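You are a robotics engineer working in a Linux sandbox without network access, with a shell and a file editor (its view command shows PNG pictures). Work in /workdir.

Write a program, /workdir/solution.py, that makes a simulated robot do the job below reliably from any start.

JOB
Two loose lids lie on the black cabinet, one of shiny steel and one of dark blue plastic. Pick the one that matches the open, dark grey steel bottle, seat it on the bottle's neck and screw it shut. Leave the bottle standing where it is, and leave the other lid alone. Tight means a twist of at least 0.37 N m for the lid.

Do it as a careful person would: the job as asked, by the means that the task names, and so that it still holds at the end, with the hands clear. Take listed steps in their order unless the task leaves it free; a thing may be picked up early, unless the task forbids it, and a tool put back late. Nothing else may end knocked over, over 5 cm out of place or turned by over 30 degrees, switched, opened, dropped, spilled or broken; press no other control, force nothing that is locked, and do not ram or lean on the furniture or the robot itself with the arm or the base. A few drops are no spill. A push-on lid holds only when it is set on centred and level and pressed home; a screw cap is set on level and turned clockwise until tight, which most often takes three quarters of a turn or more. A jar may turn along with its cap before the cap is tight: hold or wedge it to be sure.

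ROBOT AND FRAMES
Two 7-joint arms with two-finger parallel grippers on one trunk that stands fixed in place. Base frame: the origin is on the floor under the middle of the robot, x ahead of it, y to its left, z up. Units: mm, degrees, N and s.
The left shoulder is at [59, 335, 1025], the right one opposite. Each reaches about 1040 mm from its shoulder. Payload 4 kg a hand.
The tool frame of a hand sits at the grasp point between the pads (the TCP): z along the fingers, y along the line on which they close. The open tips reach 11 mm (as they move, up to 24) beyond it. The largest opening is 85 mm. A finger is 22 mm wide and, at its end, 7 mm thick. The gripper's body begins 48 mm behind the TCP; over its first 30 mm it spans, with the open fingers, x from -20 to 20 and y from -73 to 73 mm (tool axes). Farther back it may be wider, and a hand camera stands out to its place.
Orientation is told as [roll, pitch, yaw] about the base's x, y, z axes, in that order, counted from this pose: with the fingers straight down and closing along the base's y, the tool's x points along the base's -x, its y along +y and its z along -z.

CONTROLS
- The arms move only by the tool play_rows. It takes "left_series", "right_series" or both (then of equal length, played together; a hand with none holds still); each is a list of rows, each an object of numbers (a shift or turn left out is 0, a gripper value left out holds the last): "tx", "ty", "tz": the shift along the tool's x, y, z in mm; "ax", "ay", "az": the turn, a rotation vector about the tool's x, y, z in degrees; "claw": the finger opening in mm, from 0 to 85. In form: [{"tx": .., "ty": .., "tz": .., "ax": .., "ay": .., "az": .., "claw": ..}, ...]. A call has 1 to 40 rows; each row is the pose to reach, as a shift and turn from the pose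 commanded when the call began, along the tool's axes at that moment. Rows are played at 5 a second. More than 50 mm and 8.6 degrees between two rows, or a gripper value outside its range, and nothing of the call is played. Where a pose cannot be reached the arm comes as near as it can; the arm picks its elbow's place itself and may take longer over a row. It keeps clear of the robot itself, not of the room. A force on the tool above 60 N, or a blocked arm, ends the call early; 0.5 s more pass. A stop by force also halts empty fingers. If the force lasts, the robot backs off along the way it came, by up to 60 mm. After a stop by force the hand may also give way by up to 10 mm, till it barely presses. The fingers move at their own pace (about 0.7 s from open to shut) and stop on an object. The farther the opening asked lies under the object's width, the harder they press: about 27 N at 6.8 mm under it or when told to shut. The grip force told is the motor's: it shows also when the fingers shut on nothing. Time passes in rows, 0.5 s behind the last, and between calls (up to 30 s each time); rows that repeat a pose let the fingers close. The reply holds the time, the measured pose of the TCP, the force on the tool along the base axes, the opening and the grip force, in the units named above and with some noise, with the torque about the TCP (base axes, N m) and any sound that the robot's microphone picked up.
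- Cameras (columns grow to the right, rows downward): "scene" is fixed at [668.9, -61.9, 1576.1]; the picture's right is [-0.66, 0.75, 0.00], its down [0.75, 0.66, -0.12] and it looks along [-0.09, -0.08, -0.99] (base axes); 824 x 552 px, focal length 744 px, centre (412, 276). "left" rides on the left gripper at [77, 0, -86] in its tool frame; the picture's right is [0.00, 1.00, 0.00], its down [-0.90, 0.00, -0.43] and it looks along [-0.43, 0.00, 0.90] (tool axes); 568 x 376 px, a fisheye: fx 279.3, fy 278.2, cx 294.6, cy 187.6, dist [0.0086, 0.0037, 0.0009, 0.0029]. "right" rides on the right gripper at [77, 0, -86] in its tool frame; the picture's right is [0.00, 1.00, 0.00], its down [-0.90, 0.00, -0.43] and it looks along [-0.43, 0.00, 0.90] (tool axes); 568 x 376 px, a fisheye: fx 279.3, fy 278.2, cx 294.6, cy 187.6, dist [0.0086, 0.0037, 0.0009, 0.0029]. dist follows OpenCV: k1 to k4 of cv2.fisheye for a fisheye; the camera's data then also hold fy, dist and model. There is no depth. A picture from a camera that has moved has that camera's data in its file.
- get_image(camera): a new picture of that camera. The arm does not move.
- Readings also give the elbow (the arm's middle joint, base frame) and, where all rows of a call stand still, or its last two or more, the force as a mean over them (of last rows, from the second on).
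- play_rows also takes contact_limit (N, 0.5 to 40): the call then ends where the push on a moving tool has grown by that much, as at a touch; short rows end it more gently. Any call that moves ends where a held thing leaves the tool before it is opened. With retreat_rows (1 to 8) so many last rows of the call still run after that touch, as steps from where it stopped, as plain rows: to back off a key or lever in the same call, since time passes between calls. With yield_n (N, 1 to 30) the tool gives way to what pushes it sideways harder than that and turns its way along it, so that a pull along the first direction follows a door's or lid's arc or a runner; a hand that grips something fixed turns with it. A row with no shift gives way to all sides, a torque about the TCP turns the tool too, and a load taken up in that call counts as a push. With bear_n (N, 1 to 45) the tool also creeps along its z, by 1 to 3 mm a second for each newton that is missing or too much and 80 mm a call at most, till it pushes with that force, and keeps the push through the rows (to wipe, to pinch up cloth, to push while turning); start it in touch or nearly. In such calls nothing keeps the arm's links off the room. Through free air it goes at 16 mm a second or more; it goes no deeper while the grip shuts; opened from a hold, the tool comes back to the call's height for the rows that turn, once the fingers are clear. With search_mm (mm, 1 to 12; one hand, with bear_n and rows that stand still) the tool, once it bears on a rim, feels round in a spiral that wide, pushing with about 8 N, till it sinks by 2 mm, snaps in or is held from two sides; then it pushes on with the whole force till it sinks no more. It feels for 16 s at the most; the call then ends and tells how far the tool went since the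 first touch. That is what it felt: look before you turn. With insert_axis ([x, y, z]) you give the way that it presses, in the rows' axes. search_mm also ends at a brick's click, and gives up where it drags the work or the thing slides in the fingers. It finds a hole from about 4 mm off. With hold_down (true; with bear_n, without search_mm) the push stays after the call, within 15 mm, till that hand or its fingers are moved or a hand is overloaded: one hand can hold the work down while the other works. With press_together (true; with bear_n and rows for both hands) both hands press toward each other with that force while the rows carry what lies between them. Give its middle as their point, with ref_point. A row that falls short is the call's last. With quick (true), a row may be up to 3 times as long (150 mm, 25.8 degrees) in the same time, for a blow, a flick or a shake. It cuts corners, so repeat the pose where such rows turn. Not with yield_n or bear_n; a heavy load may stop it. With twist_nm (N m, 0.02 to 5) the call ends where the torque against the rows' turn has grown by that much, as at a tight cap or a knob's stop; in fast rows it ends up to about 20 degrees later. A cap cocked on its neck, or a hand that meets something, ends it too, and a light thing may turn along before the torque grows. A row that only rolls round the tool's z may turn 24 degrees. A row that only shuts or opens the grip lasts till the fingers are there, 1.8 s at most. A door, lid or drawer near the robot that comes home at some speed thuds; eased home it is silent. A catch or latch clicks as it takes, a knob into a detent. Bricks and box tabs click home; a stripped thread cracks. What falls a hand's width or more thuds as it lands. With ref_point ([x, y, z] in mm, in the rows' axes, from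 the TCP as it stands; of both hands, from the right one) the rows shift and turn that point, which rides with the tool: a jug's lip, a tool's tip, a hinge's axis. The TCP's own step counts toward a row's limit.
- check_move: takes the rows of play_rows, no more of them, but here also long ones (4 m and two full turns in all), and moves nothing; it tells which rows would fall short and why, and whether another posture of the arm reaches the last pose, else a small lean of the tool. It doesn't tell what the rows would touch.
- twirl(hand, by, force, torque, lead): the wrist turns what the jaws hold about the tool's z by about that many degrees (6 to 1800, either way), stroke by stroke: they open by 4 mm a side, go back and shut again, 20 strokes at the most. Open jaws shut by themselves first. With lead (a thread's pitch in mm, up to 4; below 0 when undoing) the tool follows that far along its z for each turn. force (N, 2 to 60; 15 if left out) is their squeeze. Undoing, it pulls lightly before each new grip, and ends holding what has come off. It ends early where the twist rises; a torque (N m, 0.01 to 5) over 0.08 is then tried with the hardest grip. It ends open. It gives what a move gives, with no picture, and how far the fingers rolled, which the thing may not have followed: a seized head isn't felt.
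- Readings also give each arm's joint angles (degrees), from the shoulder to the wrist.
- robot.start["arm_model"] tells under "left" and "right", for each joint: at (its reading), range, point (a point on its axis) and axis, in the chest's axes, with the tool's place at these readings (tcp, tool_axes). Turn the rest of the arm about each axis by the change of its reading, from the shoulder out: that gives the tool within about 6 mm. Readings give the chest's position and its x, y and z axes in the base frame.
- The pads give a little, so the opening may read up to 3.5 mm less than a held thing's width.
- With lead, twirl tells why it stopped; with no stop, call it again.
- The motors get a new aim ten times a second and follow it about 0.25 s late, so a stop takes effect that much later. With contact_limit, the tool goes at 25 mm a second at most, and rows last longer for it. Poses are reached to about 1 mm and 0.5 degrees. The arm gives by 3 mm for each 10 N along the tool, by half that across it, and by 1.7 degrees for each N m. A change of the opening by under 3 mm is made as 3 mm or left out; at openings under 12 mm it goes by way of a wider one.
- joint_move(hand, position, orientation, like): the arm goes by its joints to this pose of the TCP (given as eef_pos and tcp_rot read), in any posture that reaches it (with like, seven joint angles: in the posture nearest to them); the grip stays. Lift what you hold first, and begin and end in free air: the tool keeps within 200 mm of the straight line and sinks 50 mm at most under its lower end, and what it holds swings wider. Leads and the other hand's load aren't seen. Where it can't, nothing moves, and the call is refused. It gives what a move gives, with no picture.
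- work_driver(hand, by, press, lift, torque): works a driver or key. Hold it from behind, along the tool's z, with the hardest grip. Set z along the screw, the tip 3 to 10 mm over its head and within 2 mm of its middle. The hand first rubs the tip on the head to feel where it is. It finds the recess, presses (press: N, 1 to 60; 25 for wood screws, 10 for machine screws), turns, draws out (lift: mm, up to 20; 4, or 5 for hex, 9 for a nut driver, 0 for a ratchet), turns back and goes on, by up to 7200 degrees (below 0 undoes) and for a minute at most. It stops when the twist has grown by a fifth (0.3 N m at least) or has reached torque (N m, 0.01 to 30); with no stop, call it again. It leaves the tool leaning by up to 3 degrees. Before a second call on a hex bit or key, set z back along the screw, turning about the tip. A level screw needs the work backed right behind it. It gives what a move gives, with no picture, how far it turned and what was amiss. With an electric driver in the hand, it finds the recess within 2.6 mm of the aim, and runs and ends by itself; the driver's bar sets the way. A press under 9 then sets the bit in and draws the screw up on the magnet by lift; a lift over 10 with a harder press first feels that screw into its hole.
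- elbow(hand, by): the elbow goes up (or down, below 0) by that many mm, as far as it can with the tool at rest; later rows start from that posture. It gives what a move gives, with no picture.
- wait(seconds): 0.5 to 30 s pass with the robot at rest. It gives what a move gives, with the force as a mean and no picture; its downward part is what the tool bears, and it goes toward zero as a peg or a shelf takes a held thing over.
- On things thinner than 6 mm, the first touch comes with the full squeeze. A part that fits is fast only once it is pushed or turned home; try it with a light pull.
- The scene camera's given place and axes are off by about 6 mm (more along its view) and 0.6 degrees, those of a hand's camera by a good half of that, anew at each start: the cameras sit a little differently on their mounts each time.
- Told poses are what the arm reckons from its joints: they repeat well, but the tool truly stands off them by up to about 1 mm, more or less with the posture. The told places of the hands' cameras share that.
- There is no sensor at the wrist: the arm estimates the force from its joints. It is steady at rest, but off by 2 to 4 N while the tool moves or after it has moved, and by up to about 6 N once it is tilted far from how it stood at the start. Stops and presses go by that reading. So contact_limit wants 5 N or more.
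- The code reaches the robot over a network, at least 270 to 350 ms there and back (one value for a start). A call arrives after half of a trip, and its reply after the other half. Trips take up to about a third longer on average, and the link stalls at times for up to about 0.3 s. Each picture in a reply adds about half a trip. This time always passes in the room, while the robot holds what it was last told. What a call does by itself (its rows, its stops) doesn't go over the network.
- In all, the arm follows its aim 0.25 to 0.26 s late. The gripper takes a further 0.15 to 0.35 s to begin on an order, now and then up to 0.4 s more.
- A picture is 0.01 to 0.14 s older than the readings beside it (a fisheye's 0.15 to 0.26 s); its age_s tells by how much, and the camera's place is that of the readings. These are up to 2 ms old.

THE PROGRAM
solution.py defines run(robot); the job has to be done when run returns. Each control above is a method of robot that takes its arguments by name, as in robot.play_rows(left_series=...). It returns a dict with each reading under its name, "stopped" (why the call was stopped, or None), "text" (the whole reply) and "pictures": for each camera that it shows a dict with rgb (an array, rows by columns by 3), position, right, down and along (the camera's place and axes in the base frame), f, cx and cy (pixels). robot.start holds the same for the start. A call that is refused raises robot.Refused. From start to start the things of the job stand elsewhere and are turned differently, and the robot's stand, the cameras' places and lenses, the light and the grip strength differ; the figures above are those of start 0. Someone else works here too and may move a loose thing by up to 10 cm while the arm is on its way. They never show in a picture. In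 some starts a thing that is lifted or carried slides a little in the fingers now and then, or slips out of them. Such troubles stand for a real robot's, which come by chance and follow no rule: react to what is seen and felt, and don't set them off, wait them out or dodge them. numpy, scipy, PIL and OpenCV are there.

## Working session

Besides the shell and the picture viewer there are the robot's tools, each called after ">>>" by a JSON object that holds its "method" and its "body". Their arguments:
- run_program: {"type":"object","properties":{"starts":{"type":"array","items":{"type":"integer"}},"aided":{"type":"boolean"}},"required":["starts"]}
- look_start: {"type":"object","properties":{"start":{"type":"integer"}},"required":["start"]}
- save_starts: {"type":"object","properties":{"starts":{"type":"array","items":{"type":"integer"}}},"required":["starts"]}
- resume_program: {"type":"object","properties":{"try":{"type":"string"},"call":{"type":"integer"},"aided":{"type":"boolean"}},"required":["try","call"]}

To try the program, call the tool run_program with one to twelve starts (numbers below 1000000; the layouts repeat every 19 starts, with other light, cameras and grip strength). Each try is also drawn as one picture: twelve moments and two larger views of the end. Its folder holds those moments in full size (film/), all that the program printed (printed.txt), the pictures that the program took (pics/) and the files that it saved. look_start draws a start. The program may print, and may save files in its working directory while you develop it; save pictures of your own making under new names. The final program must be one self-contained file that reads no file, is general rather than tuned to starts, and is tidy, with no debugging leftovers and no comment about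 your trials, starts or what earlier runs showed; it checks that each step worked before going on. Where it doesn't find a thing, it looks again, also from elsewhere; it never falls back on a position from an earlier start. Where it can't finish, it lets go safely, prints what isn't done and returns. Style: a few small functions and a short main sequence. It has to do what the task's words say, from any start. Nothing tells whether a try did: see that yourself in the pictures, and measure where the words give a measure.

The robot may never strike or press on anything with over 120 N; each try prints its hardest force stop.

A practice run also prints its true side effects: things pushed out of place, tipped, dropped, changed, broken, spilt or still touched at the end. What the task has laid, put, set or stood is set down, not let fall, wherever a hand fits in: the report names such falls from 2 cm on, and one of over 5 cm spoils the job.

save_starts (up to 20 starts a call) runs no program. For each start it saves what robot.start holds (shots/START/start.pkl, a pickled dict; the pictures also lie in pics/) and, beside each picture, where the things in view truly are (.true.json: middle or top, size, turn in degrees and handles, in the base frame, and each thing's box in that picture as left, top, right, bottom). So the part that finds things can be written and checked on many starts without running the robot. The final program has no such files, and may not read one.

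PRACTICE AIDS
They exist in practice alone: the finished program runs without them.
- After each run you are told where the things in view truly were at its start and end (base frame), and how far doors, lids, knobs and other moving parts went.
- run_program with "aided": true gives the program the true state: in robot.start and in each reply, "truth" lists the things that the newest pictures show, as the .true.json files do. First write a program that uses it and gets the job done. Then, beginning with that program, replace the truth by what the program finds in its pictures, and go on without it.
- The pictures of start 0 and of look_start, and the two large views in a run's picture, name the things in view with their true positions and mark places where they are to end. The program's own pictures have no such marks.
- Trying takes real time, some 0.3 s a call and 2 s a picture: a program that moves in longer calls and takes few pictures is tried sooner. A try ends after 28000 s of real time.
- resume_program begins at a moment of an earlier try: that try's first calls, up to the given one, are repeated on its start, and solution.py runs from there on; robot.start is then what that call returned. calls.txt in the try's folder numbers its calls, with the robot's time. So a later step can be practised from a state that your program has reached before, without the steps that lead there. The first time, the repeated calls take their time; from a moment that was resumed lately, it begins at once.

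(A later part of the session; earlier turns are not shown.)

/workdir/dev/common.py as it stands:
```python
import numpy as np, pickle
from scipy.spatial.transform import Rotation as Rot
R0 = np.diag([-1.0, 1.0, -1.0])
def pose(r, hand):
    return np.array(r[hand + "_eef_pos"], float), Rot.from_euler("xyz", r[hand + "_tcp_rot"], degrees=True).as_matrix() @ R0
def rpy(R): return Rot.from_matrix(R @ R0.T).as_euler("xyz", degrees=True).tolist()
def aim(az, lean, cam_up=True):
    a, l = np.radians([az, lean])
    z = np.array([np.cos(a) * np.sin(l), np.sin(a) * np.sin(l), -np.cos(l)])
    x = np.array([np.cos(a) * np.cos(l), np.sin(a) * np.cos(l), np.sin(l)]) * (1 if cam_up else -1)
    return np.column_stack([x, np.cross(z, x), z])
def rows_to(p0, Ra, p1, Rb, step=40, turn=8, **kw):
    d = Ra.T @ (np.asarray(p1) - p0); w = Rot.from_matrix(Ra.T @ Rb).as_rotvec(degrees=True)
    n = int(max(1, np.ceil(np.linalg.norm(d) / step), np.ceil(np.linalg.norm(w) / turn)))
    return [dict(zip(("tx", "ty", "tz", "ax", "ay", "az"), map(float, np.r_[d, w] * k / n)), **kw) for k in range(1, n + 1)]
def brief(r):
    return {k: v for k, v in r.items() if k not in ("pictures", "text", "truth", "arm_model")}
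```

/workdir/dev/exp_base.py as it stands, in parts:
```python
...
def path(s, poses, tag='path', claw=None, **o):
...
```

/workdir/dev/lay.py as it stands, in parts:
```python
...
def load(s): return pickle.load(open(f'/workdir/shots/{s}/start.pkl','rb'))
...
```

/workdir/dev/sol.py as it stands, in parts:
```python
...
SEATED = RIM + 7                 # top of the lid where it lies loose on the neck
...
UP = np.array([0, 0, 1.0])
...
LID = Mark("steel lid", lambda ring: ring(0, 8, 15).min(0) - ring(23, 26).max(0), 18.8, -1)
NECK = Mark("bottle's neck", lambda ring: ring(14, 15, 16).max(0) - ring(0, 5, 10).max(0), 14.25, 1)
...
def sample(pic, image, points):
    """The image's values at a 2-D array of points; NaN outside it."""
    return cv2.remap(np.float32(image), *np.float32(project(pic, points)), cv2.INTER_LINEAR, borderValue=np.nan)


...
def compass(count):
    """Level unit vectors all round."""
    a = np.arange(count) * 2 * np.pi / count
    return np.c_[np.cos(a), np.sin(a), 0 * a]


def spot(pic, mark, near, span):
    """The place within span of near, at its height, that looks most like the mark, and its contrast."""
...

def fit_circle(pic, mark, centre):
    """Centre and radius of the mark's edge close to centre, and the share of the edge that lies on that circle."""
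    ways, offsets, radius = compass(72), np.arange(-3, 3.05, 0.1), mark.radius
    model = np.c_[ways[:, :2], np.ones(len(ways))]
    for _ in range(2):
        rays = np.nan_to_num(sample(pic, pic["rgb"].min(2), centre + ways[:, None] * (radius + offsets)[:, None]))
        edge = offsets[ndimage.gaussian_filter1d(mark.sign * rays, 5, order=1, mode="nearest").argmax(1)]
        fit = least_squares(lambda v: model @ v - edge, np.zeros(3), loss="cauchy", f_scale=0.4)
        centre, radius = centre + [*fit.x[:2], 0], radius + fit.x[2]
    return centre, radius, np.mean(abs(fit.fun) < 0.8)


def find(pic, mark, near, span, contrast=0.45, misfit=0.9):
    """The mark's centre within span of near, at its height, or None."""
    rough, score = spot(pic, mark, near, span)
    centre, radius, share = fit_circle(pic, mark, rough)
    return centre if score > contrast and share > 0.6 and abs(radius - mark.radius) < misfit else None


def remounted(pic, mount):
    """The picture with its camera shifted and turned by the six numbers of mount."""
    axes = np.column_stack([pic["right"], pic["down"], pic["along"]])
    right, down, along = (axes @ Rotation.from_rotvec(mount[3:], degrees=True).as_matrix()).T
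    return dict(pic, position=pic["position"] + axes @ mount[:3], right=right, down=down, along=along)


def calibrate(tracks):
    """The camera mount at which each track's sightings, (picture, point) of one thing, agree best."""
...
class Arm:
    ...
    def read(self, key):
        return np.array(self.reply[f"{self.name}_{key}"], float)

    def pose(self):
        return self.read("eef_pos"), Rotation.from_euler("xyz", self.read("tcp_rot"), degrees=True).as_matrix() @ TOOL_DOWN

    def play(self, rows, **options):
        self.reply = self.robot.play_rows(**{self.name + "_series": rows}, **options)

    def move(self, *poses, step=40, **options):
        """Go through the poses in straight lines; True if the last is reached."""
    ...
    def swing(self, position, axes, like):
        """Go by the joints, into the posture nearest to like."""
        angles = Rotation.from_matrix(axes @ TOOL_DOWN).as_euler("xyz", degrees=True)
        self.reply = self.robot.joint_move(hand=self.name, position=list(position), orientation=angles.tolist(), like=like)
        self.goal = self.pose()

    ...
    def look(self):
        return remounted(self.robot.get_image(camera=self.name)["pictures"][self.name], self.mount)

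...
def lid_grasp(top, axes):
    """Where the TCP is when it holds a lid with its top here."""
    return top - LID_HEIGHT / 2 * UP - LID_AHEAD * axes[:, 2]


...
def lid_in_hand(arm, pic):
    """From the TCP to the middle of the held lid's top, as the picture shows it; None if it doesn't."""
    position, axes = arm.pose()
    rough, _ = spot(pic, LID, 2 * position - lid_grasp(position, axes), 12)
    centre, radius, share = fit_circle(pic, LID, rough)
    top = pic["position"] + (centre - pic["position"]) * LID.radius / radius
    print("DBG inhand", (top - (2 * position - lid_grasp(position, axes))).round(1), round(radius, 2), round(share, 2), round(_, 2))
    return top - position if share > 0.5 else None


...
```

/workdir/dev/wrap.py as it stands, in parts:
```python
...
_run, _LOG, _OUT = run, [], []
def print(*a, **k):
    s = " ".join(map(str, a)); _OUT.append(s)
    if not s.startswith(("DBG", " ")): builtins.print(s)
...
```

```bash
cd /workdir; tail -22 runs/010_start0/trace.txt | head -14 | cut -c1-210; echo; grep -v "survey/view" runs/010_start12/trace.txt | grep -v "screw_tight/grip\|screw_tight/move" | cut -c1-200
```

```text
   31 pick_lid/locate/view/look pic13 ste[731, -56, 701]y-174t0 lid[632, -4, 594]y-45t0
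   32 49s pick_lid/locate/view/move l p[542.5, 20.6, 952.0] r[0.4, 20.2, 146.9] F[0.7, 1.0, 0.2] g85.0/0.1 q[24, 28, -12, 92, 8, 40, -6]
   33 pick_lid/locate/view/look pic14 ste[731, -56, 701]y-174t0 lid[632, -4, 594]y-45t0
DBG plan_pick lid[631.9  -1.9 608. ] neck[730.9 -54.  823. ] heading -20 lean 30 (0.2s)
   34 52s pick_lid/grip l p[542.6, 20.6, 952.3] r[0.4, 20.2, 146.9] F[0.6, 1.1, 0.6] g54.2/0.2 q[24, 28, -12, 92, 8, 40, -6]
   35 54s pick_lid/move l p[594.8, 11.6, 930.3] r[0.5, 30.0, 159.5] F[-0.6, -0.5, -0.2] g54.2/0.0 q[34, 31, 1, 95, 13, 25, -24]
   36 65s pick_lid/move l p[594.4, 10.1, 661.8] r[0.5, 29.9, 159.4] F[0.3, 1.4, -0.1] g54.2/0.0 q[42, 62, 12, 100, 11, -10, -29]
   37 pick_lid/look pic15 ste[731, -56, 701]y-174t0 lid[632, -4, 594]y-45t0
   38 69s pick_lid/move l p[623.5, -1.1, 610.1] r[0.5, 29.9, 159.5] F[-0.7, 2.6, 1.0] g54.2/0.1 q[40, 70, 11, 91, 10, -9, -29]
   39 71s pick_lid/grip l p[623.3, -1.2, 610.3] r[0.5, 29.9, 159.5] F[-0.7, 2.7, 0.9] g36.8/27.2 q[40, 70, 11, 91, 10, -9, -29]
   40 75s pick_lid/move l p[595.1, 11.9, 930.7] r[0.5, 29.9, 159.6] F[-1.1, 0.8, 0.9] g36.8/26.5 q[34, 31, 1, 95, 14, 25, -24]
   41 77s seat_lid/move l p[662.0, -16.0, 895.0] r[0.1, 30.3, 150.1] F[0.1, 1.7, -0.1] g36.8/26.7 q[25, 42, -8, 83, 12, 26, -9]
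   42 seat_lid/look pic16 ste[731, -56, 701]y-174t0 lid[670, -21, 879]y-55t0
DBG inhand [-1.8 -4.1  1.7] 19.1 0.32 0.04

    1 glance pic0 ste[651, 91, 701]y122t0
    2 4s park/swing r p[399.8, -340.3, 1059.7] r[0.0, 0.0, 0.0] F[-1.3, -0.4, 1.4] g85.1/0.1 q[-51, 10, -57, 98, 9, 77, 172]
    3 5s survey/grip l p[541.4, 317.0, 992.1] r[0.0, 0.0, 0.1] F[0.6, 0.2, 0.3] g85.1/0.1 q[-21, 31, -37, 82, 19, 74, 163]
    4 16s survey/swing l p[480.0, 119.4, 1000.1] r[0.3, 25.0, 165.1] F[0.8, 2.2, -1.1] g85.1/0.0 q[24, 10, -8, 110, 13, 36, -26]
   23 39s survey/locate/view/move l p[565.3, 105.2, 952.9] r[-0.4, 20.1, 155.2] F[1.1, 2.0, 0.7] g85.1/0.1 q[18, 25, -8, 96, 6, 39, -5]
   24 survey/locate/view/look pic10 ste[651, 91, 701]y122t0 lid[556, -10, 594]y-45t0
DBG calibrate [11, 9] [ 3.29 -0.03  0.89  0.17  0.    0.4 ] (0.2s)
DBG relief 2098 (2.8s)
   29 52s pick_lid/locate/rise/move l p[579.6, 84.3, 929.7] r[-0.3, 20.2, -163.2] F[1.5, 3.6, -1.1] g85.1/0.1 q[45, 34, 19, 87, 6, 47, -51]
   30 54s pick_lid/locate/view/move l p[560.8, 114.2, 953.3] r[-0.3, 20.1, 156.1] F[2.4, 0.2, -0.6] g85.1/0.0 q[22, 24, -2, 98, 2, 38, -1]
   31 pick_lid/locate/view/look pic13 ste[651, 91, 701]y122t0 lid[556, -10, 594]y-45t0
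   32 57s pick_lid/locate/view/move l p[477.4, 14.7, 951.8] r[-0.3, 20.1, 142.7] F[-0.3, 1.2, 0.3] g85.1/0.1 q[32, 22, -6, 102, 5, 37, -4]
   33 pick_lid/locate/view/look pic14 ste[651, 91, 701]y122t0 lid[556, -10, 594]y-45t0
DBG plan_pick lid[555.7  -7.2 608. ] neck[649.4  91.8 823. ] heading -35 lean 30 (0.2s)
   34 59s pick_lid/grip l p[477.3, 14.7, 951.8] r[-0.3, 20.0, 142.2] F[-0.1, 1.8, 0.1] g54.4/0.0 q[32, 22, -7, 102, 5, 36, -3]
   35 61s pick_lid/move l p[523.7, 16.2, 929.4] r[-0.2, 29.6, 145.3] F[1.9, 2.2, 0.1] g54.4/0.1 q[30, 24, -5, 107, 6, 19, -4]
   36 72s pick_lid/move l p[524.7, 17.2, 661.1] r[-0.2, 29.6, 145.2] F[1.9, 1.6, 1.4] g54.4/0.0 q[35, 59, 2, 113, 5, -21, -5]
   37 pick_lid/look pic15 ste[651, 91, 701]y122t0 lid[556, -10, 594]y-45t0
   38 76s pick_lid/move l p[548.3, -0.4, 609.0] r[-0.2, 29.6, 145.2] F[-0.6, 2.0, 1.8] g54.4/0.0 q[35, 67, 2, 104, 5, -21, -5]
   39 78s pick_lid/grip l p[548.6, 0.1, 609.4] r[-0.1, 30.1, 145.3] F[-0.4, 1.5, 0.5] g37.6/26.6 q[35, 67, 2, 104, 5, -22, -5]
   40 82s pick_lid/move l p[524.3, 17.2, 929.5] r[-0.3, 29.8, 145.1] F[1.6, 1.6, -0.7] g37.6/26.7 q[31, 24, -4, 108, 5, 18, -3]
   41 84s seat_lid/move l p[576.5, 123.6, 894.6] r[-0.4, 30.0, 157.5] F[0.9, 1.8, 1.2] g37.6/26.8 q[21, 27, -1, 111, 3, 11, -2]
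   42 seat_lid/look pic16 ste[651, 91, 701]y122t0 lid[588, 118, 880]y-32t0
DBG inhand [ 1.9 -0.3 -1.6] 18.54 0.96 0.24
   43 87s seat_lid/move l p[640.1, 96.3, 862.9] r[-0.4, 30.0, 157.5] F[0.8, 1.9, 1.4] g37.6/26.7 q[21, 37, -1, 99, 3, 13, -2]
   44 90s seat_lid/move l p[641.3, 96.1, 852.3] r[-0.4, 30.0, 157.5] F[-0.1, 1.7, 1.5] g37.6/26.7 q[21, 38, -1, 100, 3, 12, -2] !! ["stopped in row 10 (left hand): the force on the tool changed by as 
DBG seat [ 1.5  1.8 19.1] stopped in row 10 (left hand): the force on the tool changed by as much as was asked; the commanded pose now lies on the row's line, as far along as the tool got
   45 91s seat_lid/rise/move l p[640.3, 96.6, 895.1] r[-0.4, 30.0, 157.5] F[1.3, 3.1, -1.2] g37.6/26.7 q[21, 34, -1, 98, 3, 18, -2]
   46 94s seat_lid/move l p[576.1, 122.6, 894.6] r[0.1, 29.9, 157.8] F[2.5, 2.7, 0.9] g37.6/26.9 q[20, 28, -2, 111, 2, 12, -2]
   47 seat_lid/look pic17 ste[651, 91, 701]y122t0 lid[587, 117, 880]y-32t0
DBG inhand [ 1.9 -0.2 -1.7] 18.52 0.97 0.29
   48 97s seat_lid/move l p[640.2, 96.1, 863.1] r[0.1, 29.9, 157.8] F[2.0, 2.4, 1.9] g37.6/27.3 q[20, 37, -2, 99, 2, 14, -2]
   49 101s seat_lid/move l p[640.1, 96.1, 832.5] r[0.1, 29.9, 157.8] F[1.2, 2.4, 1.4] g37.6/26.3 q[21, 40, -1, 100, 3, 9, -2]
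DBG seat [-0.8  0.2 -0.8] None
   50 102s seat_lid/grip l p[640.1, 96.2, 832.4] r[0.1, 29.9, 157.8] F[1.5, 2.4, 1.5] g54.4/0.1 q[21, 40, -1, 100, 3, 9, -2]
   51 104s seat_lid/rise/move l p[639.4, 95.7, 929.3] r[0.2, 29.9, 157.8] F[1.8, 0.3, -0.4] g54.4/0.0 q[20, 31, -2, 95, 2, 24, -1]
   52 105s hold_bottle/grip r p[399.9, -340.1, 1059.7] r[0.0, 0.1, 0.0] F[-2.0, 0.7, 0.6] g85.1/0.0 q[-50, 10, -57, 98, 9, 77, 172]
   53 112s hold_bottle/swing r p[579.5, -229.9, 1019.8] r[-0.2, -61.8, 12.4] F[-0.3, -1.7, 2.2] g85.1/0.1 q[42, 15, 40, 137, 22, -33, 157]
   54 114s hold_bottle/locate/view/move l p[559.0, 110.3, 1032.9] r[0.1, 20.2, 156.0] F[1.6, 2.0, -1.2] g54.4/0.0 q[20, 20, -4, 89, 2, 52, -1]
   55 hold_bottle/locate/view/look pic18 ste[651, 91, 701]y122t0 lid[651, 91, 815]y-32t0
DBG plan_hold top[649.7  93.2 830. ] heading 51 (0.3s)
   56 118s hold_bottle/move r p[607.1, 38.0, 931.4] r[0.0, -62.4, 50.6] F[-0.1, -3.4, 3.2] g85.1/0.1 q[38, 40, 22, 115, 46, -49, 146]
   57 127s hold_bottle/move r p[607.8, 39.3, 744.8] r[-0.1, -62.4, 50.7] F[-0.1, -1.9, 3.3] g85.1/0.0 q[37, 67, 20, 111, 30, -68, 160]
   58 hold_bottle/look pic19 ste[651, 91, 701]y122t0 lid[651, 91, 815]y-32t0
   59 132s hold_bottle/move r p[651.9, 93.8, 707.4] r[0.0, -62.4, 50.6] F[0.5, -3.4, 3.8] g85.1/0.1 q[42, 74, 22, 96, 27, -60, 152]
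   60 134s hold_bottle/grip r p[652.6, 93.5, 707.5] r[-0.2, -62.1, 50.8] F[0.4, -3.4, 3.9] g69.1/26.4 q[42, 74, 23, 96, 27, -59, 152]
   61 136s screw_tight/view/move l p[588.4, 110.1, 914.0] r[0.2, 19.8, 157.0] F[1.2, 2.6, -0.9] g54.4/0.0 q[20, 30, -3, 95, 2, 34, -1]
   62 screw_tight/view/look pic20 ste[650, 92, 702]y124t0 lid[650, 92, 816]y-30t0
DBG top [649.7  93.2 830. ] [648.90978749  93.8161777  830.        ]
DBG twist [-0.08  0.16] [-0.1   0.16] 0.01
DBG twist [0.14 0.19] [0.1  0.21] 0.03
DBG twist [-0.04  0.15] [-0.01  0.17] -0.0
DBG twist [0.07 0.18] [0.01 0.19] 0.04
DBG twist [ 0.43 -0.15] [-0.13  0.2 ] 0.46
DBG twist [ 0.49 -0.11] [-0.25  0.35] 0.6
DBG twist [ 0.5  -0.27] [-0.03  0.36] 0.58
DBG twist [0.43 0.01] [-0.13  0.43] 0.49
DBG twist [ 0.62 -0.16] [-0.02  0.19] 0.5
  100 215s rise/move l p[643.9, 98.0, 1029.9] r[0.0, 20.0, 127.7] F[1.0, 1.4, -0.8] g48.4/0.0 q[2, 36, -26, 66, 6, 63, 29]
  101 217s grip r p[652.2, 93.7, 707.6] r[0.0, -62.1, 50.5] F[0.3, -1.1, 3.7] g85.1/0.0 q[42, 74, 23, 96, 27, -59, 152]
  102 219s move r p[607.8, 38.3, 744.9] r[0.0, -62.1, 50.5] F[-0.4, -2.8, 2.8] g85.1/0.1 q[40, 68, 25, 111, 30, -69, 156]
  103 221s rise/move r p[607.2, 38.2, 931.5] r[0.0, -62.1, 50.5] F[0.0, -3.0, 3.4] g85.1/0.1 q[42, 40, 28, 115, 47, -51, 143]
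  104 look pic21 ste[649, 92, 701]y125t0 lid[649, 92, 812]y61t0
```

View /workdir/runs/010_start12/film.png

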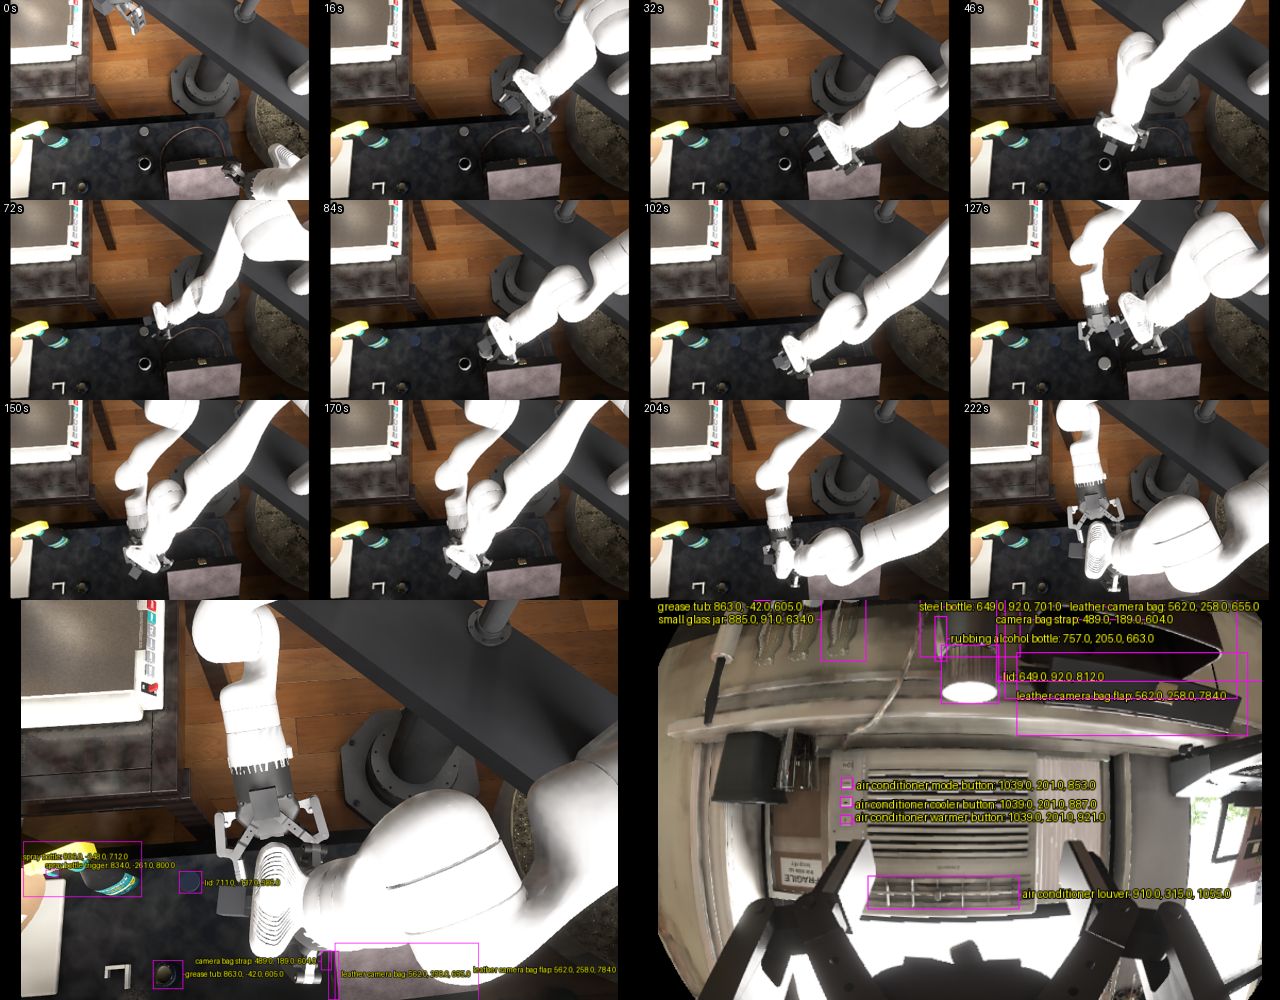

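```bash
cd /workdir; python3 - <<'E'
import pickle,cv2,numpy as np
o=[]
for r,idx in(('010_start0',(15,16)),('010_start12',(16,20))):
    L,_=pickle.load(open(f'runs/{r}/log.pkl','rb'))
    o.append(np.hstack([cv2.resize(L[i][3]['rgb'][70:376,130:450],None,fx=2,fy=2,interpolation=cv2.INTER_CUBIC) for i in idx]))
cv2.imwrite('dev/z.png',np.vstack(o)[...,::-1])
E
```

```text
(no output)
```

View /workdir/dev/z.png

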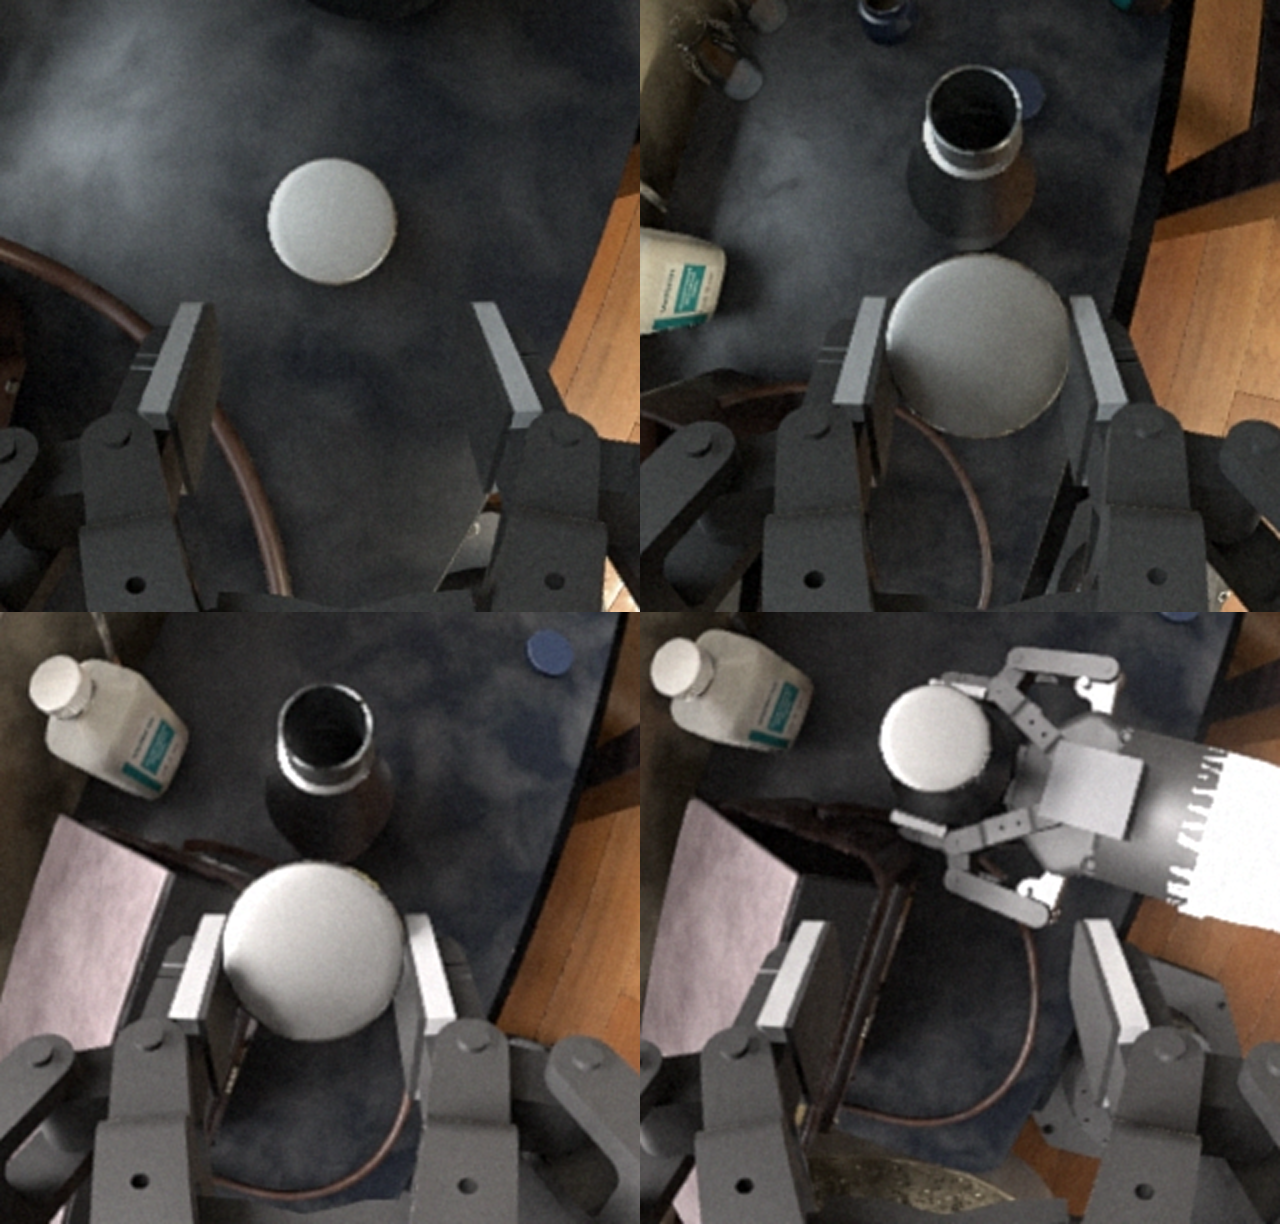

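```bash
cd /workdir; python3 - <<'E'
s=open('dev/sol.py').read()
a=s.index('def fit_circle'); b=s.index('def find(')
s=s[:a]+'''def fit_circle(pic, mark, centre, reach=3):
    """Centre and radius of the mark's edge within reach of centre, and the share of the edge that lies on it."""
    ways, radius = compass(72), mark.radius
    offsets = np.arange(-2 * reach, 2 * reach + 0.05, 0.1)
    trials = np.mgrid[-1:1:13j, -1:1:13j, -0.4:0.4:7j].reshape(3, -1).T
    for scale in (reach, reach / 3, reach / 10):
        rays = np.nan_to_num(sample(pic, pic["rgb"].min(2), centre + ways[:, None] * (radius + offsets)[:, None]))
        edges = ndimage.gaussian_filter1d(mark.sign * rays, 4, order=1, mode="nearest")
        edges /= edges.max(1, keepdims=True).clip(0.3)
        crossings = np.searchsorted(offsets, scale * (trials[:, :2] @ ways[:, :2].T + trials[:, 2:]) - 0.05)
        votes = edges[np.arange(len(ways)), crossings].clip(0)
        best = votes.sum(1).argmax()
        centre, radius = centre + scale * trials[best] * (1, 1, 0), radius + scale * trials[best, 2]
    return centre, radius, np.mean(votes[best] > 0.4)


'''+s[b:]
a=s.index('    rough, _ = spot(pic, LID, 2 *'); b=s.index('    top = pic["position"] + (centre')
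s=s[:a]+'    centre, radius, share = fit_circle(pic, LID, 2 * position - lid_grasp(position, axes), reach=6)\n'+s[b:]
s=s.replace(', round(_, 2))',')')
# exact bookkeeping
s=s.replace('''        self.reply = self.robot.joint_move(hand=self.name, position=list(position), orientation=angles.tolist(), like=like)
        self.goal = self.pose()''','''        self.reply = self.robot.joint_move(hand=self.name, position=list(position), orientation=angles.tolist(), like=like)
        self.goal = np.array(position, float), axes''')
open('dev/sol.py','w').write(s)
E
cat dev/sol.py dev/wrap.py > solution.py; cat > dev/t8.py <<'E'
import sys; sys.path.insert(0,'/workdir/dev'); sys.path.insert(0,'/workdir')
import solution as S, numpy as np, pickle
from common import pose
np.set_printoptions(precision=2,suppress=True,linewidth=200)
for s in (1,9,12):
    L=pickle.load(open(f'runs/009_start{s}/log.pkl','rb'))
    T=[t for e in L for t in e[4]]
    b=np.r_[[t for t in T if t['name']=='steel bottle'][0]['centre'][:2],823]; l=np.r_[[t for t in T if t.get('size')==[38,38,28]][0]['centre'][:2],608]
    tr=[[(e[3],p) for e in L[1:] if (p:=S.find(e[3],m,c,40)) is not None] for m,c in((S.LID,l),(S.NECK,b))]
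    m=S.calibrate(tr)
    for t,mk,c in zip(tr,(S.LID,S.NECK),(l,b)):
        r=[S.fit_circle(S.remounted(p,m),mk,c) for p,_ in t]; d=np.array([a[0]-c for a in r])[:,:2]
        print(s,len(t),d.mean(0),d.std(0),'r',np.mean([a[1] for a in r]).round(2),np.std([a[1] for a in r]).round(2),'share',min(a[2] for a in r).round(2))
class A: pass
for r,idx in(('010_start0',(16,)),('010_start12',(16,17))):
    L,sv=pickle.load(open(f'runs/{r}/log.pkl','rb'))
    for i in idx:
        a=A(); a.pose=lambda: pose(L[i][2],'left'); S.lid_in_hand(a,S.remounted(L[i][3],sv['calibrate'][0])); print(S._OUT[-1], S.find(S.remounted(L[i][3],sv['calibrate'][0]),S.NECK,np.r_[L[i][4][0]['centre'][:2],823.],20))
E
python3 dev/t8.py
```

```text
1 14 [-0.13  0.27] [0.36 0.33] r 19.07 0.18 share 0.97
1 12 [0.29 0.05] [0.3  0.25] r 14.36 0.13 share 0.97
9 14 [0.1  0.08] [0.36 0.51] r 18.81 0.15 share 1.0
9 12 [-0.68 -1.05] [0.17 0.29] r 14.41 0.13 share 0.94
12 13 [-0.22  2.89] [0.28 0.48] r 18.97 0.11 share 1.0
12 11 [-0.6  1.4] [0.2 0.2] r 14.32 0.17 share 0.96
DBG inhand [ 0.1  1.3 -1.1] 18.61 0.79 [731.28 -54.33 823.  ]
DBG inhand [ 1.9 -0.4 -1.6] 18.53 0.86 [650.12  92.38 823.  ]
DBG inhand [ 2.  -0.2 -1.6] 18.53 0.88 [650.17  92.55 823.  ]
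```

```bash
cd /workdir; cat > dev/exp_tol.py <<'E'


def _run(robot):
    arm = Arm(robot, "left"); arm.mount = np.array(MOUNT)
    pic = arm.look()
    neck, offset = find(pic, NECK, np.array(NEAR, float), 30), lid_in_hand(arm, pic)
    axes = arm.goal[1]; fwd = axes[:, 2] * (1, 1, 0); fwd /= np.linalg.norm(fwd); lat = np.cross(UP, fwd)
    seat = np.r_[neck[:2], SEATED] - offset
    print("neck", neck.round(1), "seat", seat.round(1))
    arm.move((seat + 40 * UP, axes))
    out = []
    for a, b in [(0, 0)] + [(k, 0) for k in (.7, -.7, 1.4, -1.4, 2.1, -2.1, 3, -3)] + [(0, k) for k in (.7, -.7, 1.4, -1.4, 2.1, -2.1, 3, -3)]:
        want = seat + a * fwd + b * lat
        arm.move((want + 32 * UP, axes), step=15)
        fix = (want - arm.pose()[0]) * (1, 1, 0)
        arm.move((want + fix + 26 * UP, axes), step=15)
        e = arm.pose()[0] - seat
        arm.move((want + fix + 12 * UP, axes), step=2, contact_limit=6)
        f = arm.pose()[0] - seat
        out.append(f"({a},{b}) pre({e@fwd:.1f},{e@lat:.1f}) end({f@fwd:.1f},{f@lat:.1f},{f[2]:.1f}){'S' if arm.reply['stopped'] else ''}")
        arm.move((arm.goal[0] * (1, 1, 0) + (seat[2] + 32) * UP, axes), step=10)
    print(" ; ".join(out))
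    arm.look()
E
(cat dev/sol.py dev/wrap.py dev/exp_tol.py; echo "MOUNT=[3.29,-0.03,0.89,0.17,0,0.4]; NEAR=[650,92,823]") > solution.py; sed -n 38,44p runs/010_start12/calls.txt | cut -c1-100
```

```text
38 76.2 s play_rows
39 78.2 s play_rows
40 81.8 s play_rows
41 84.2 s play_rows
42 84.6 s get_image
43 87.3 s play_rows
44 90.0 s play_rows
```

>>> {"method": "resume_program", "body": {"try": "010_start12", "call": 41, "aided": true}}

```text
start 12: the program ran to its end; ended at 189 s after 71 calls; force stops 0; side effects: flask/cap is still touched; picture: runs/011_start12/film.png
truly, at the start (base frame, mm): steel bottle middle [651.0, 91.0, 701.0], turned 122.0 degrees; leather camera bag flap middle [562.0, 258.0, 784.0], turned to 41.8 degrees (shut 0.0, open 120.0); lid middle [757.0, 205.0, 741.0], turned -45.0 degrees; leather camera bag middle [562.0, 258.0, 655.0], turned -43.0 degrees; earbud middle [503.0, 614.0, 779.0], turned -73.0 degrees; air conditioner louver middle [910.0, 315.0, 1055.0], slid to 0.0 (shut 0.0, open 30.0); earbud middle [475.0, 641.0, 779.0], turned -59.0 degrees; filament printer power switch middle [484.0, -413.0, 741.0], turned to -0.0 degrees (shut 0.0, open 36.0); camera bag strap middle [489.0, 189.0, 604.0]; rubbing alcohol bottle middle [757.0, 205.0, 663.0], turned -45.0 degrees; filament printer home button middle [463.0, -448.0, 737.0], slid to -0.0 (shut 0.0, open 2.0); top c piano key middle [338.0, 659.0, 803.0], turned to -0.0 degrees (shut 0.0, open 3.0); filament printer load button middle [441.0, -470.0, 737.0], slid to -0.0 (shut 0.0, open 2.0); printer second feed tube middle [600.0, -580.0, 1096.0]
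truly, at the end (base frame, mm): steel bottle middle [651.0, 91.0, 701.0], turned 122.0 degrees; lid middle [650.0, 88.0, 849.0], turned -32.0 degrees; leather camera bag flap middle [562.0, 258.0, 784.0], turned to 41.8 degrees (shut 0.0, open 120.0); lid middle [757.0, 205.0, 741.0], turned -45.0 degrees; rubbing alcohol bottle middle [757.0, 205.0, 663.0], turned -45.0 degrees; leather camera bag middle [562.0, 258.0, 655.0], turned -43.0 degrees; printer second feed tube middle [600.0, -580.0, 1096.0]; camera bag strap middle [489.0, 189.0, 604.0]; printer feed tube middle [611.0, -583.0, 1125.0]; filament printer power switch middle [484.0, -413.0, 741.0], turned to -0.0 degrees (shut 0.0, open 36.0); small glass jar middle [885.0, 91.0, 634.0], turned -45.0 degrees; filament printer home button middle [463.0, -448.0, 737.0], slid to -0.0 (shut 0.0, open 2.0); print head middle [680.0, -537.0, 990.0], slid to 0.0 (shut 0.0, open 240.0); filament printer load button middle [441.0, -470.0, 737.0], slid to -0.0 (shut 0.0, open 2.0); printer print head cable middle [633.0, -594.0, 1130.0]; filament printer unload button middle [419.0, -492.0, 737.0], slid to -0.0 (shut 0.0, open 2.0)
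truly, parts that move: leather camera bag flap turns from 0 (shut) to 120 (open) degrees: 41.8 at the start, 41.8 to 41.8 on the way, 41.8 at the end; air conditioner louver slides from 0 (shut) to 30 (open) mm: 0 at the start, 0 to 0 on the way, 0 at the end; filament printer power switch turns from 0 (shut) to 36 (open) degrees: -0 at the start, -0 to -0 on the way, -0 at the end; filament printer home button slides from 0 (shut) to 2 (open) mm: -0 at the start, -0 to -0 on the way, -0 at the end; top c piano key turns from 0 (shut) to 3 (open) degrees: -0 at the start, -0 to -0 on the way, -0 at the end; filament printer load button slides from 0 (shut) to 2 (open) mm: -0 at the start, -0 to -0 on the way, -0 at the end; print head slides from 0 (shut) to 240 (open) mm: 0 at the start, 0 to 0 on the way, 0 at the end; filament printer unload button slides from 0 (shut) to 2 (open) mm: -0 at the start, -0 to -0 on the way, -0 at the end
neck [649.9  92.3 823. ] seat [639.7  95.9 832.7]
(0,0) pre(0.6,-0.8) end(0.3,0.2,12.0) ; (0.7,0) pre(0.0,0.1) end(0.2,0.1,11.8) ; (-0.7,0) pre(0.2,0.4) end(-0.1,-0.0,11.9) ; (1.4,0) pre(1.6,0.1) end(1.9,0.1,19.7)S ; (-1.4,0) pre(-2.3,-0.2) end(-1.8,0.0,19.7)S ; (2.1,0) pre(1.6,0.2) end(2.3,-0.1,19.7)S ; (-2.1,0) pre(-2.0,0.6) end(-1.3,0.5,19.7)S ; (3,0) pre(3.0,0.4) end(3.5,0.4,19.6)S ; (-3,0) pre(-3.6,-0.5) end(-1.7,-0.8,19.5)S ; (0,0.7) pre(-0.3,0.3) end(-0.4,0.7,11.8) ; (0,-0.7) pre(-0.1,-0.4) end(-0.2,-0.7,11.7) ; (0,1.4) pre(-0.7,1.7) end(0.3,1.5,19.6)S ; (0,-1.4) pre(-0.3,-1.4) end(0.2,-1.4,19.5)S ; (0,2.1) pre(0.1,2.1) end(0.6,1.2,19.8)S ; (0,-2.1) pre(0.6,-2.4) end(0.7,-2.2,19.6)S ; (0,3) pre(-0.2,3.0) end(0.4,2.8,19.7)S ; (0,-3) pre(0.2,-3.0) end(0.8,-2.7,19.6)S
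```

```bash
cd /workdir; python3 - <<'E'
s=open('dev/exp_tol.py').read()
a=s.index('    for a, b in'); 
s=s[:a]+'''    for a, b in [(1.6, 0), (0, -1.8), (-2.2, 1), (1.5, 1.5), (0, 3)]:
        want = seat + a * fwd + b * lat
        arm.move((want + 32 * UP, axes), step=15)
        arm.move((want + 12 * UP, axes), step=2, contact_limit=6)
        e = arm.pose()[0] - seat; t = arm.reply['time']
        if arm.reply['stopped']:
            arm.play([{}] * 5, bear_n=8, search_mm=4, insert_axis=(-axes[2]).tolist())
        f = arm.pose()[0] - seat
        print(f"({a},{b}) pre({e@fwd:.1f},{e@lat:.1f},{e[2]:.1f}) end({f@fwd:.1f},{f@lat:.1f},{f[2]:.1f}) {arm.reply['time']-t:.0f}s", arm.read('wrist_force'), arm.reply['stopped'])
        arm.goal = arm.pose()
        arm.move((arm.goal[0] * (1, 1, 0) + (seat[2] + 40) * UP, axes), step=10)
        arm.look()
'''
open('dev/exp_tol2.py','w').write(s)
E
(cat dev/sol.py dev/wrap.py dev/exp_tol2.py; echo "MOUNT=[3.29,-0.03,0.89,0.17,0,0.4]; NEAR=[650,92,823]") > solution.py
```

```text
(no output)
```

>>> {"method": "resume_program", "body": {"try": "010_start12", "call": 41, "aided": true}}

```text
start 12: the program ran to its end; ended at 138 s after 23 calls; force stops 0; side effects: flask was pushed out of place; flask/cap is still touched; picture: runs/012_start12/film.png
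truly, at the start (base frame, mm): steel bottle middle [651.0, 91.0, 701.0], turned 122.0 degrees; leather camera bag flap middle [562.0, 258.0, 784.0], turned to 41.8 degrees (shut 0.0, open 120.0); lid middle [757.0, 205.0, 741.0], turned -45.0 degrees; leather camera bag middle [562.0, 258.0, 655.0], turned -43.0 degrees; earbud middle [503.0, 614.0, 779.0], turned -73.0 degrees; air conditioner louver middle [910.0, 315.0, 1055.0], slid to 0.0 (shut 0.0, open 30.0); earbud middle [475.0, 641.0, 779.0], turned -59.0 degrees; filament printer power switch middle [484.0, -413.0, 741.0], turned to -0.0 degrees (shut 0.0, open 36.0); camera bag strap middle [489.0, 189.0, 604.0]; rubbing alcohol bottle middle [757.0, 205.0, 663.0], turned -45.0 degrees; filament printer home button middle [463.0, -448.0, 737.0], slid to -0.0 (shut 0.0, open 2.0); top c piano key middle [338.0, 659.0, 803.0], turned to -0.0 degrees (shut 0.0, open 3.0); filament printer load button middle [441.0, -470.0, 737.0], slid to -0.0 (shut 0.0, open 2.0); printer second feed tube middle [600.0, -580.0, 1096.0]
truly, at the end (base frame, mm): steel bottle middle [650.0, 95.0, 744.0], turned 126.0 degrees; lid middle [651.0, 95.0, 858.0], turned -31.0 degrees; leather camera bag flap middle [562.0, 258.0, 784.0], turned to 41.8 degrees (shut 0.0, open 120.0); lid middle [757.0, 205.0, 741.0], turned -45.0 degrees; rubbing alcohol bottle middle [757.0, 205.0, 663.0], turned -45.0 degrees; leather camera bag middle [562.0, 258.0, 655.0], turned -43.0 degrees; printer second feed tube middle [600.0, -580.0, 1096.0]; camera bag strap middle [489.0, 189.0, 604.0]; printer feed tube middle [611.0, -583.0, 1125.0]; filament printer power switch middle [484.0, -413.0, 741.0], turned to -0.0 degrees (shut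 0.0, open 36.0); filament printer home button middle [463.0, -448.0, 737.0], slid to -0.0 (shut 0.0, open 2.0); small glass jar middle [885.0, 91.0, 634.0], turned -45.0 degrees; print head middle [680.0, -537.0, 990.0], slid to 0.0 (shut 0.0, open 240.0); filament printer load button middle [441.0, -470.0, 737.0], slid to -0.0 (shut 0.0, open 2.0); printer print head cable middle [633.0, -594.0, 1130.0]; filament printer unload button middle [419.0, -492.0, 737.0], slid to -0.0 (shut 0.0, open 2.0)
truly, parts that move: leather camera bag flap turns from 0 (shut) to 120 (open) degrees: 41.8 at the start, 41.8 to 41.8 on the way, 41.8 at the end; air conditioner louver slides from 0 (shut) to 30 (open) mm: 0 at the start, 0 to 0 on the way, 0 at the end; filament printer power switch turns from 0 (shut) to 36 (open) degrees: -0 at the start, -0 to -0 on the way, -0 at the end; filament printer home button slides from 0 (shut) to 2 (open) mm: -0 at the start, -0 to -0 on the way, -0 at the end; top c piano key turns from 0 (shut) to 3 (open) degrees: -0 at the start, -0 to -0 on the way, -0 at the end; filament printer load button slides from 0 (shut) to 2 (open) mm: -0 at the start, -0 to -0 on the way, -0 at the end; print head slides from 0 (shut) to 240 (open) mm: 0 at the start, 0 to 0 on the way, 0 at the end; filament printer unload button slides from 0 (shut) to 2 (open) mm: -0 at the start, -0 to -0 on the way, -0 at the end
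neck [650.   92.3 823. ] seat [639.8  95.9 832.7]
(1.6,0) pre(1.3,-0.0,19.4) end(2.1,-0.4,-2.3) 19s [2.1 3.2 5.4] None
(0,-1.8) pre(-2.2,-1.6,5.7) end(-2.2,-1.6,5.7) 0s [ 0.9  2.7 -3.2] None
(-2.2,1) pre(-2.3,0.2,12.5) end(-2.3,0.2,12.5) 0s [ 0.9  2.  -2.7] None
(1.5,1.5) pre(2.5,1.4,11.7) end(2.5,1.4,11.7) 0s [ 1.4  2.4 -2.9] None
(0,3) pre(-0.4,3.4,12.0) end(-0.4,3.4,12.0) 0s [ 0.9  2.5 -1.7] None
```

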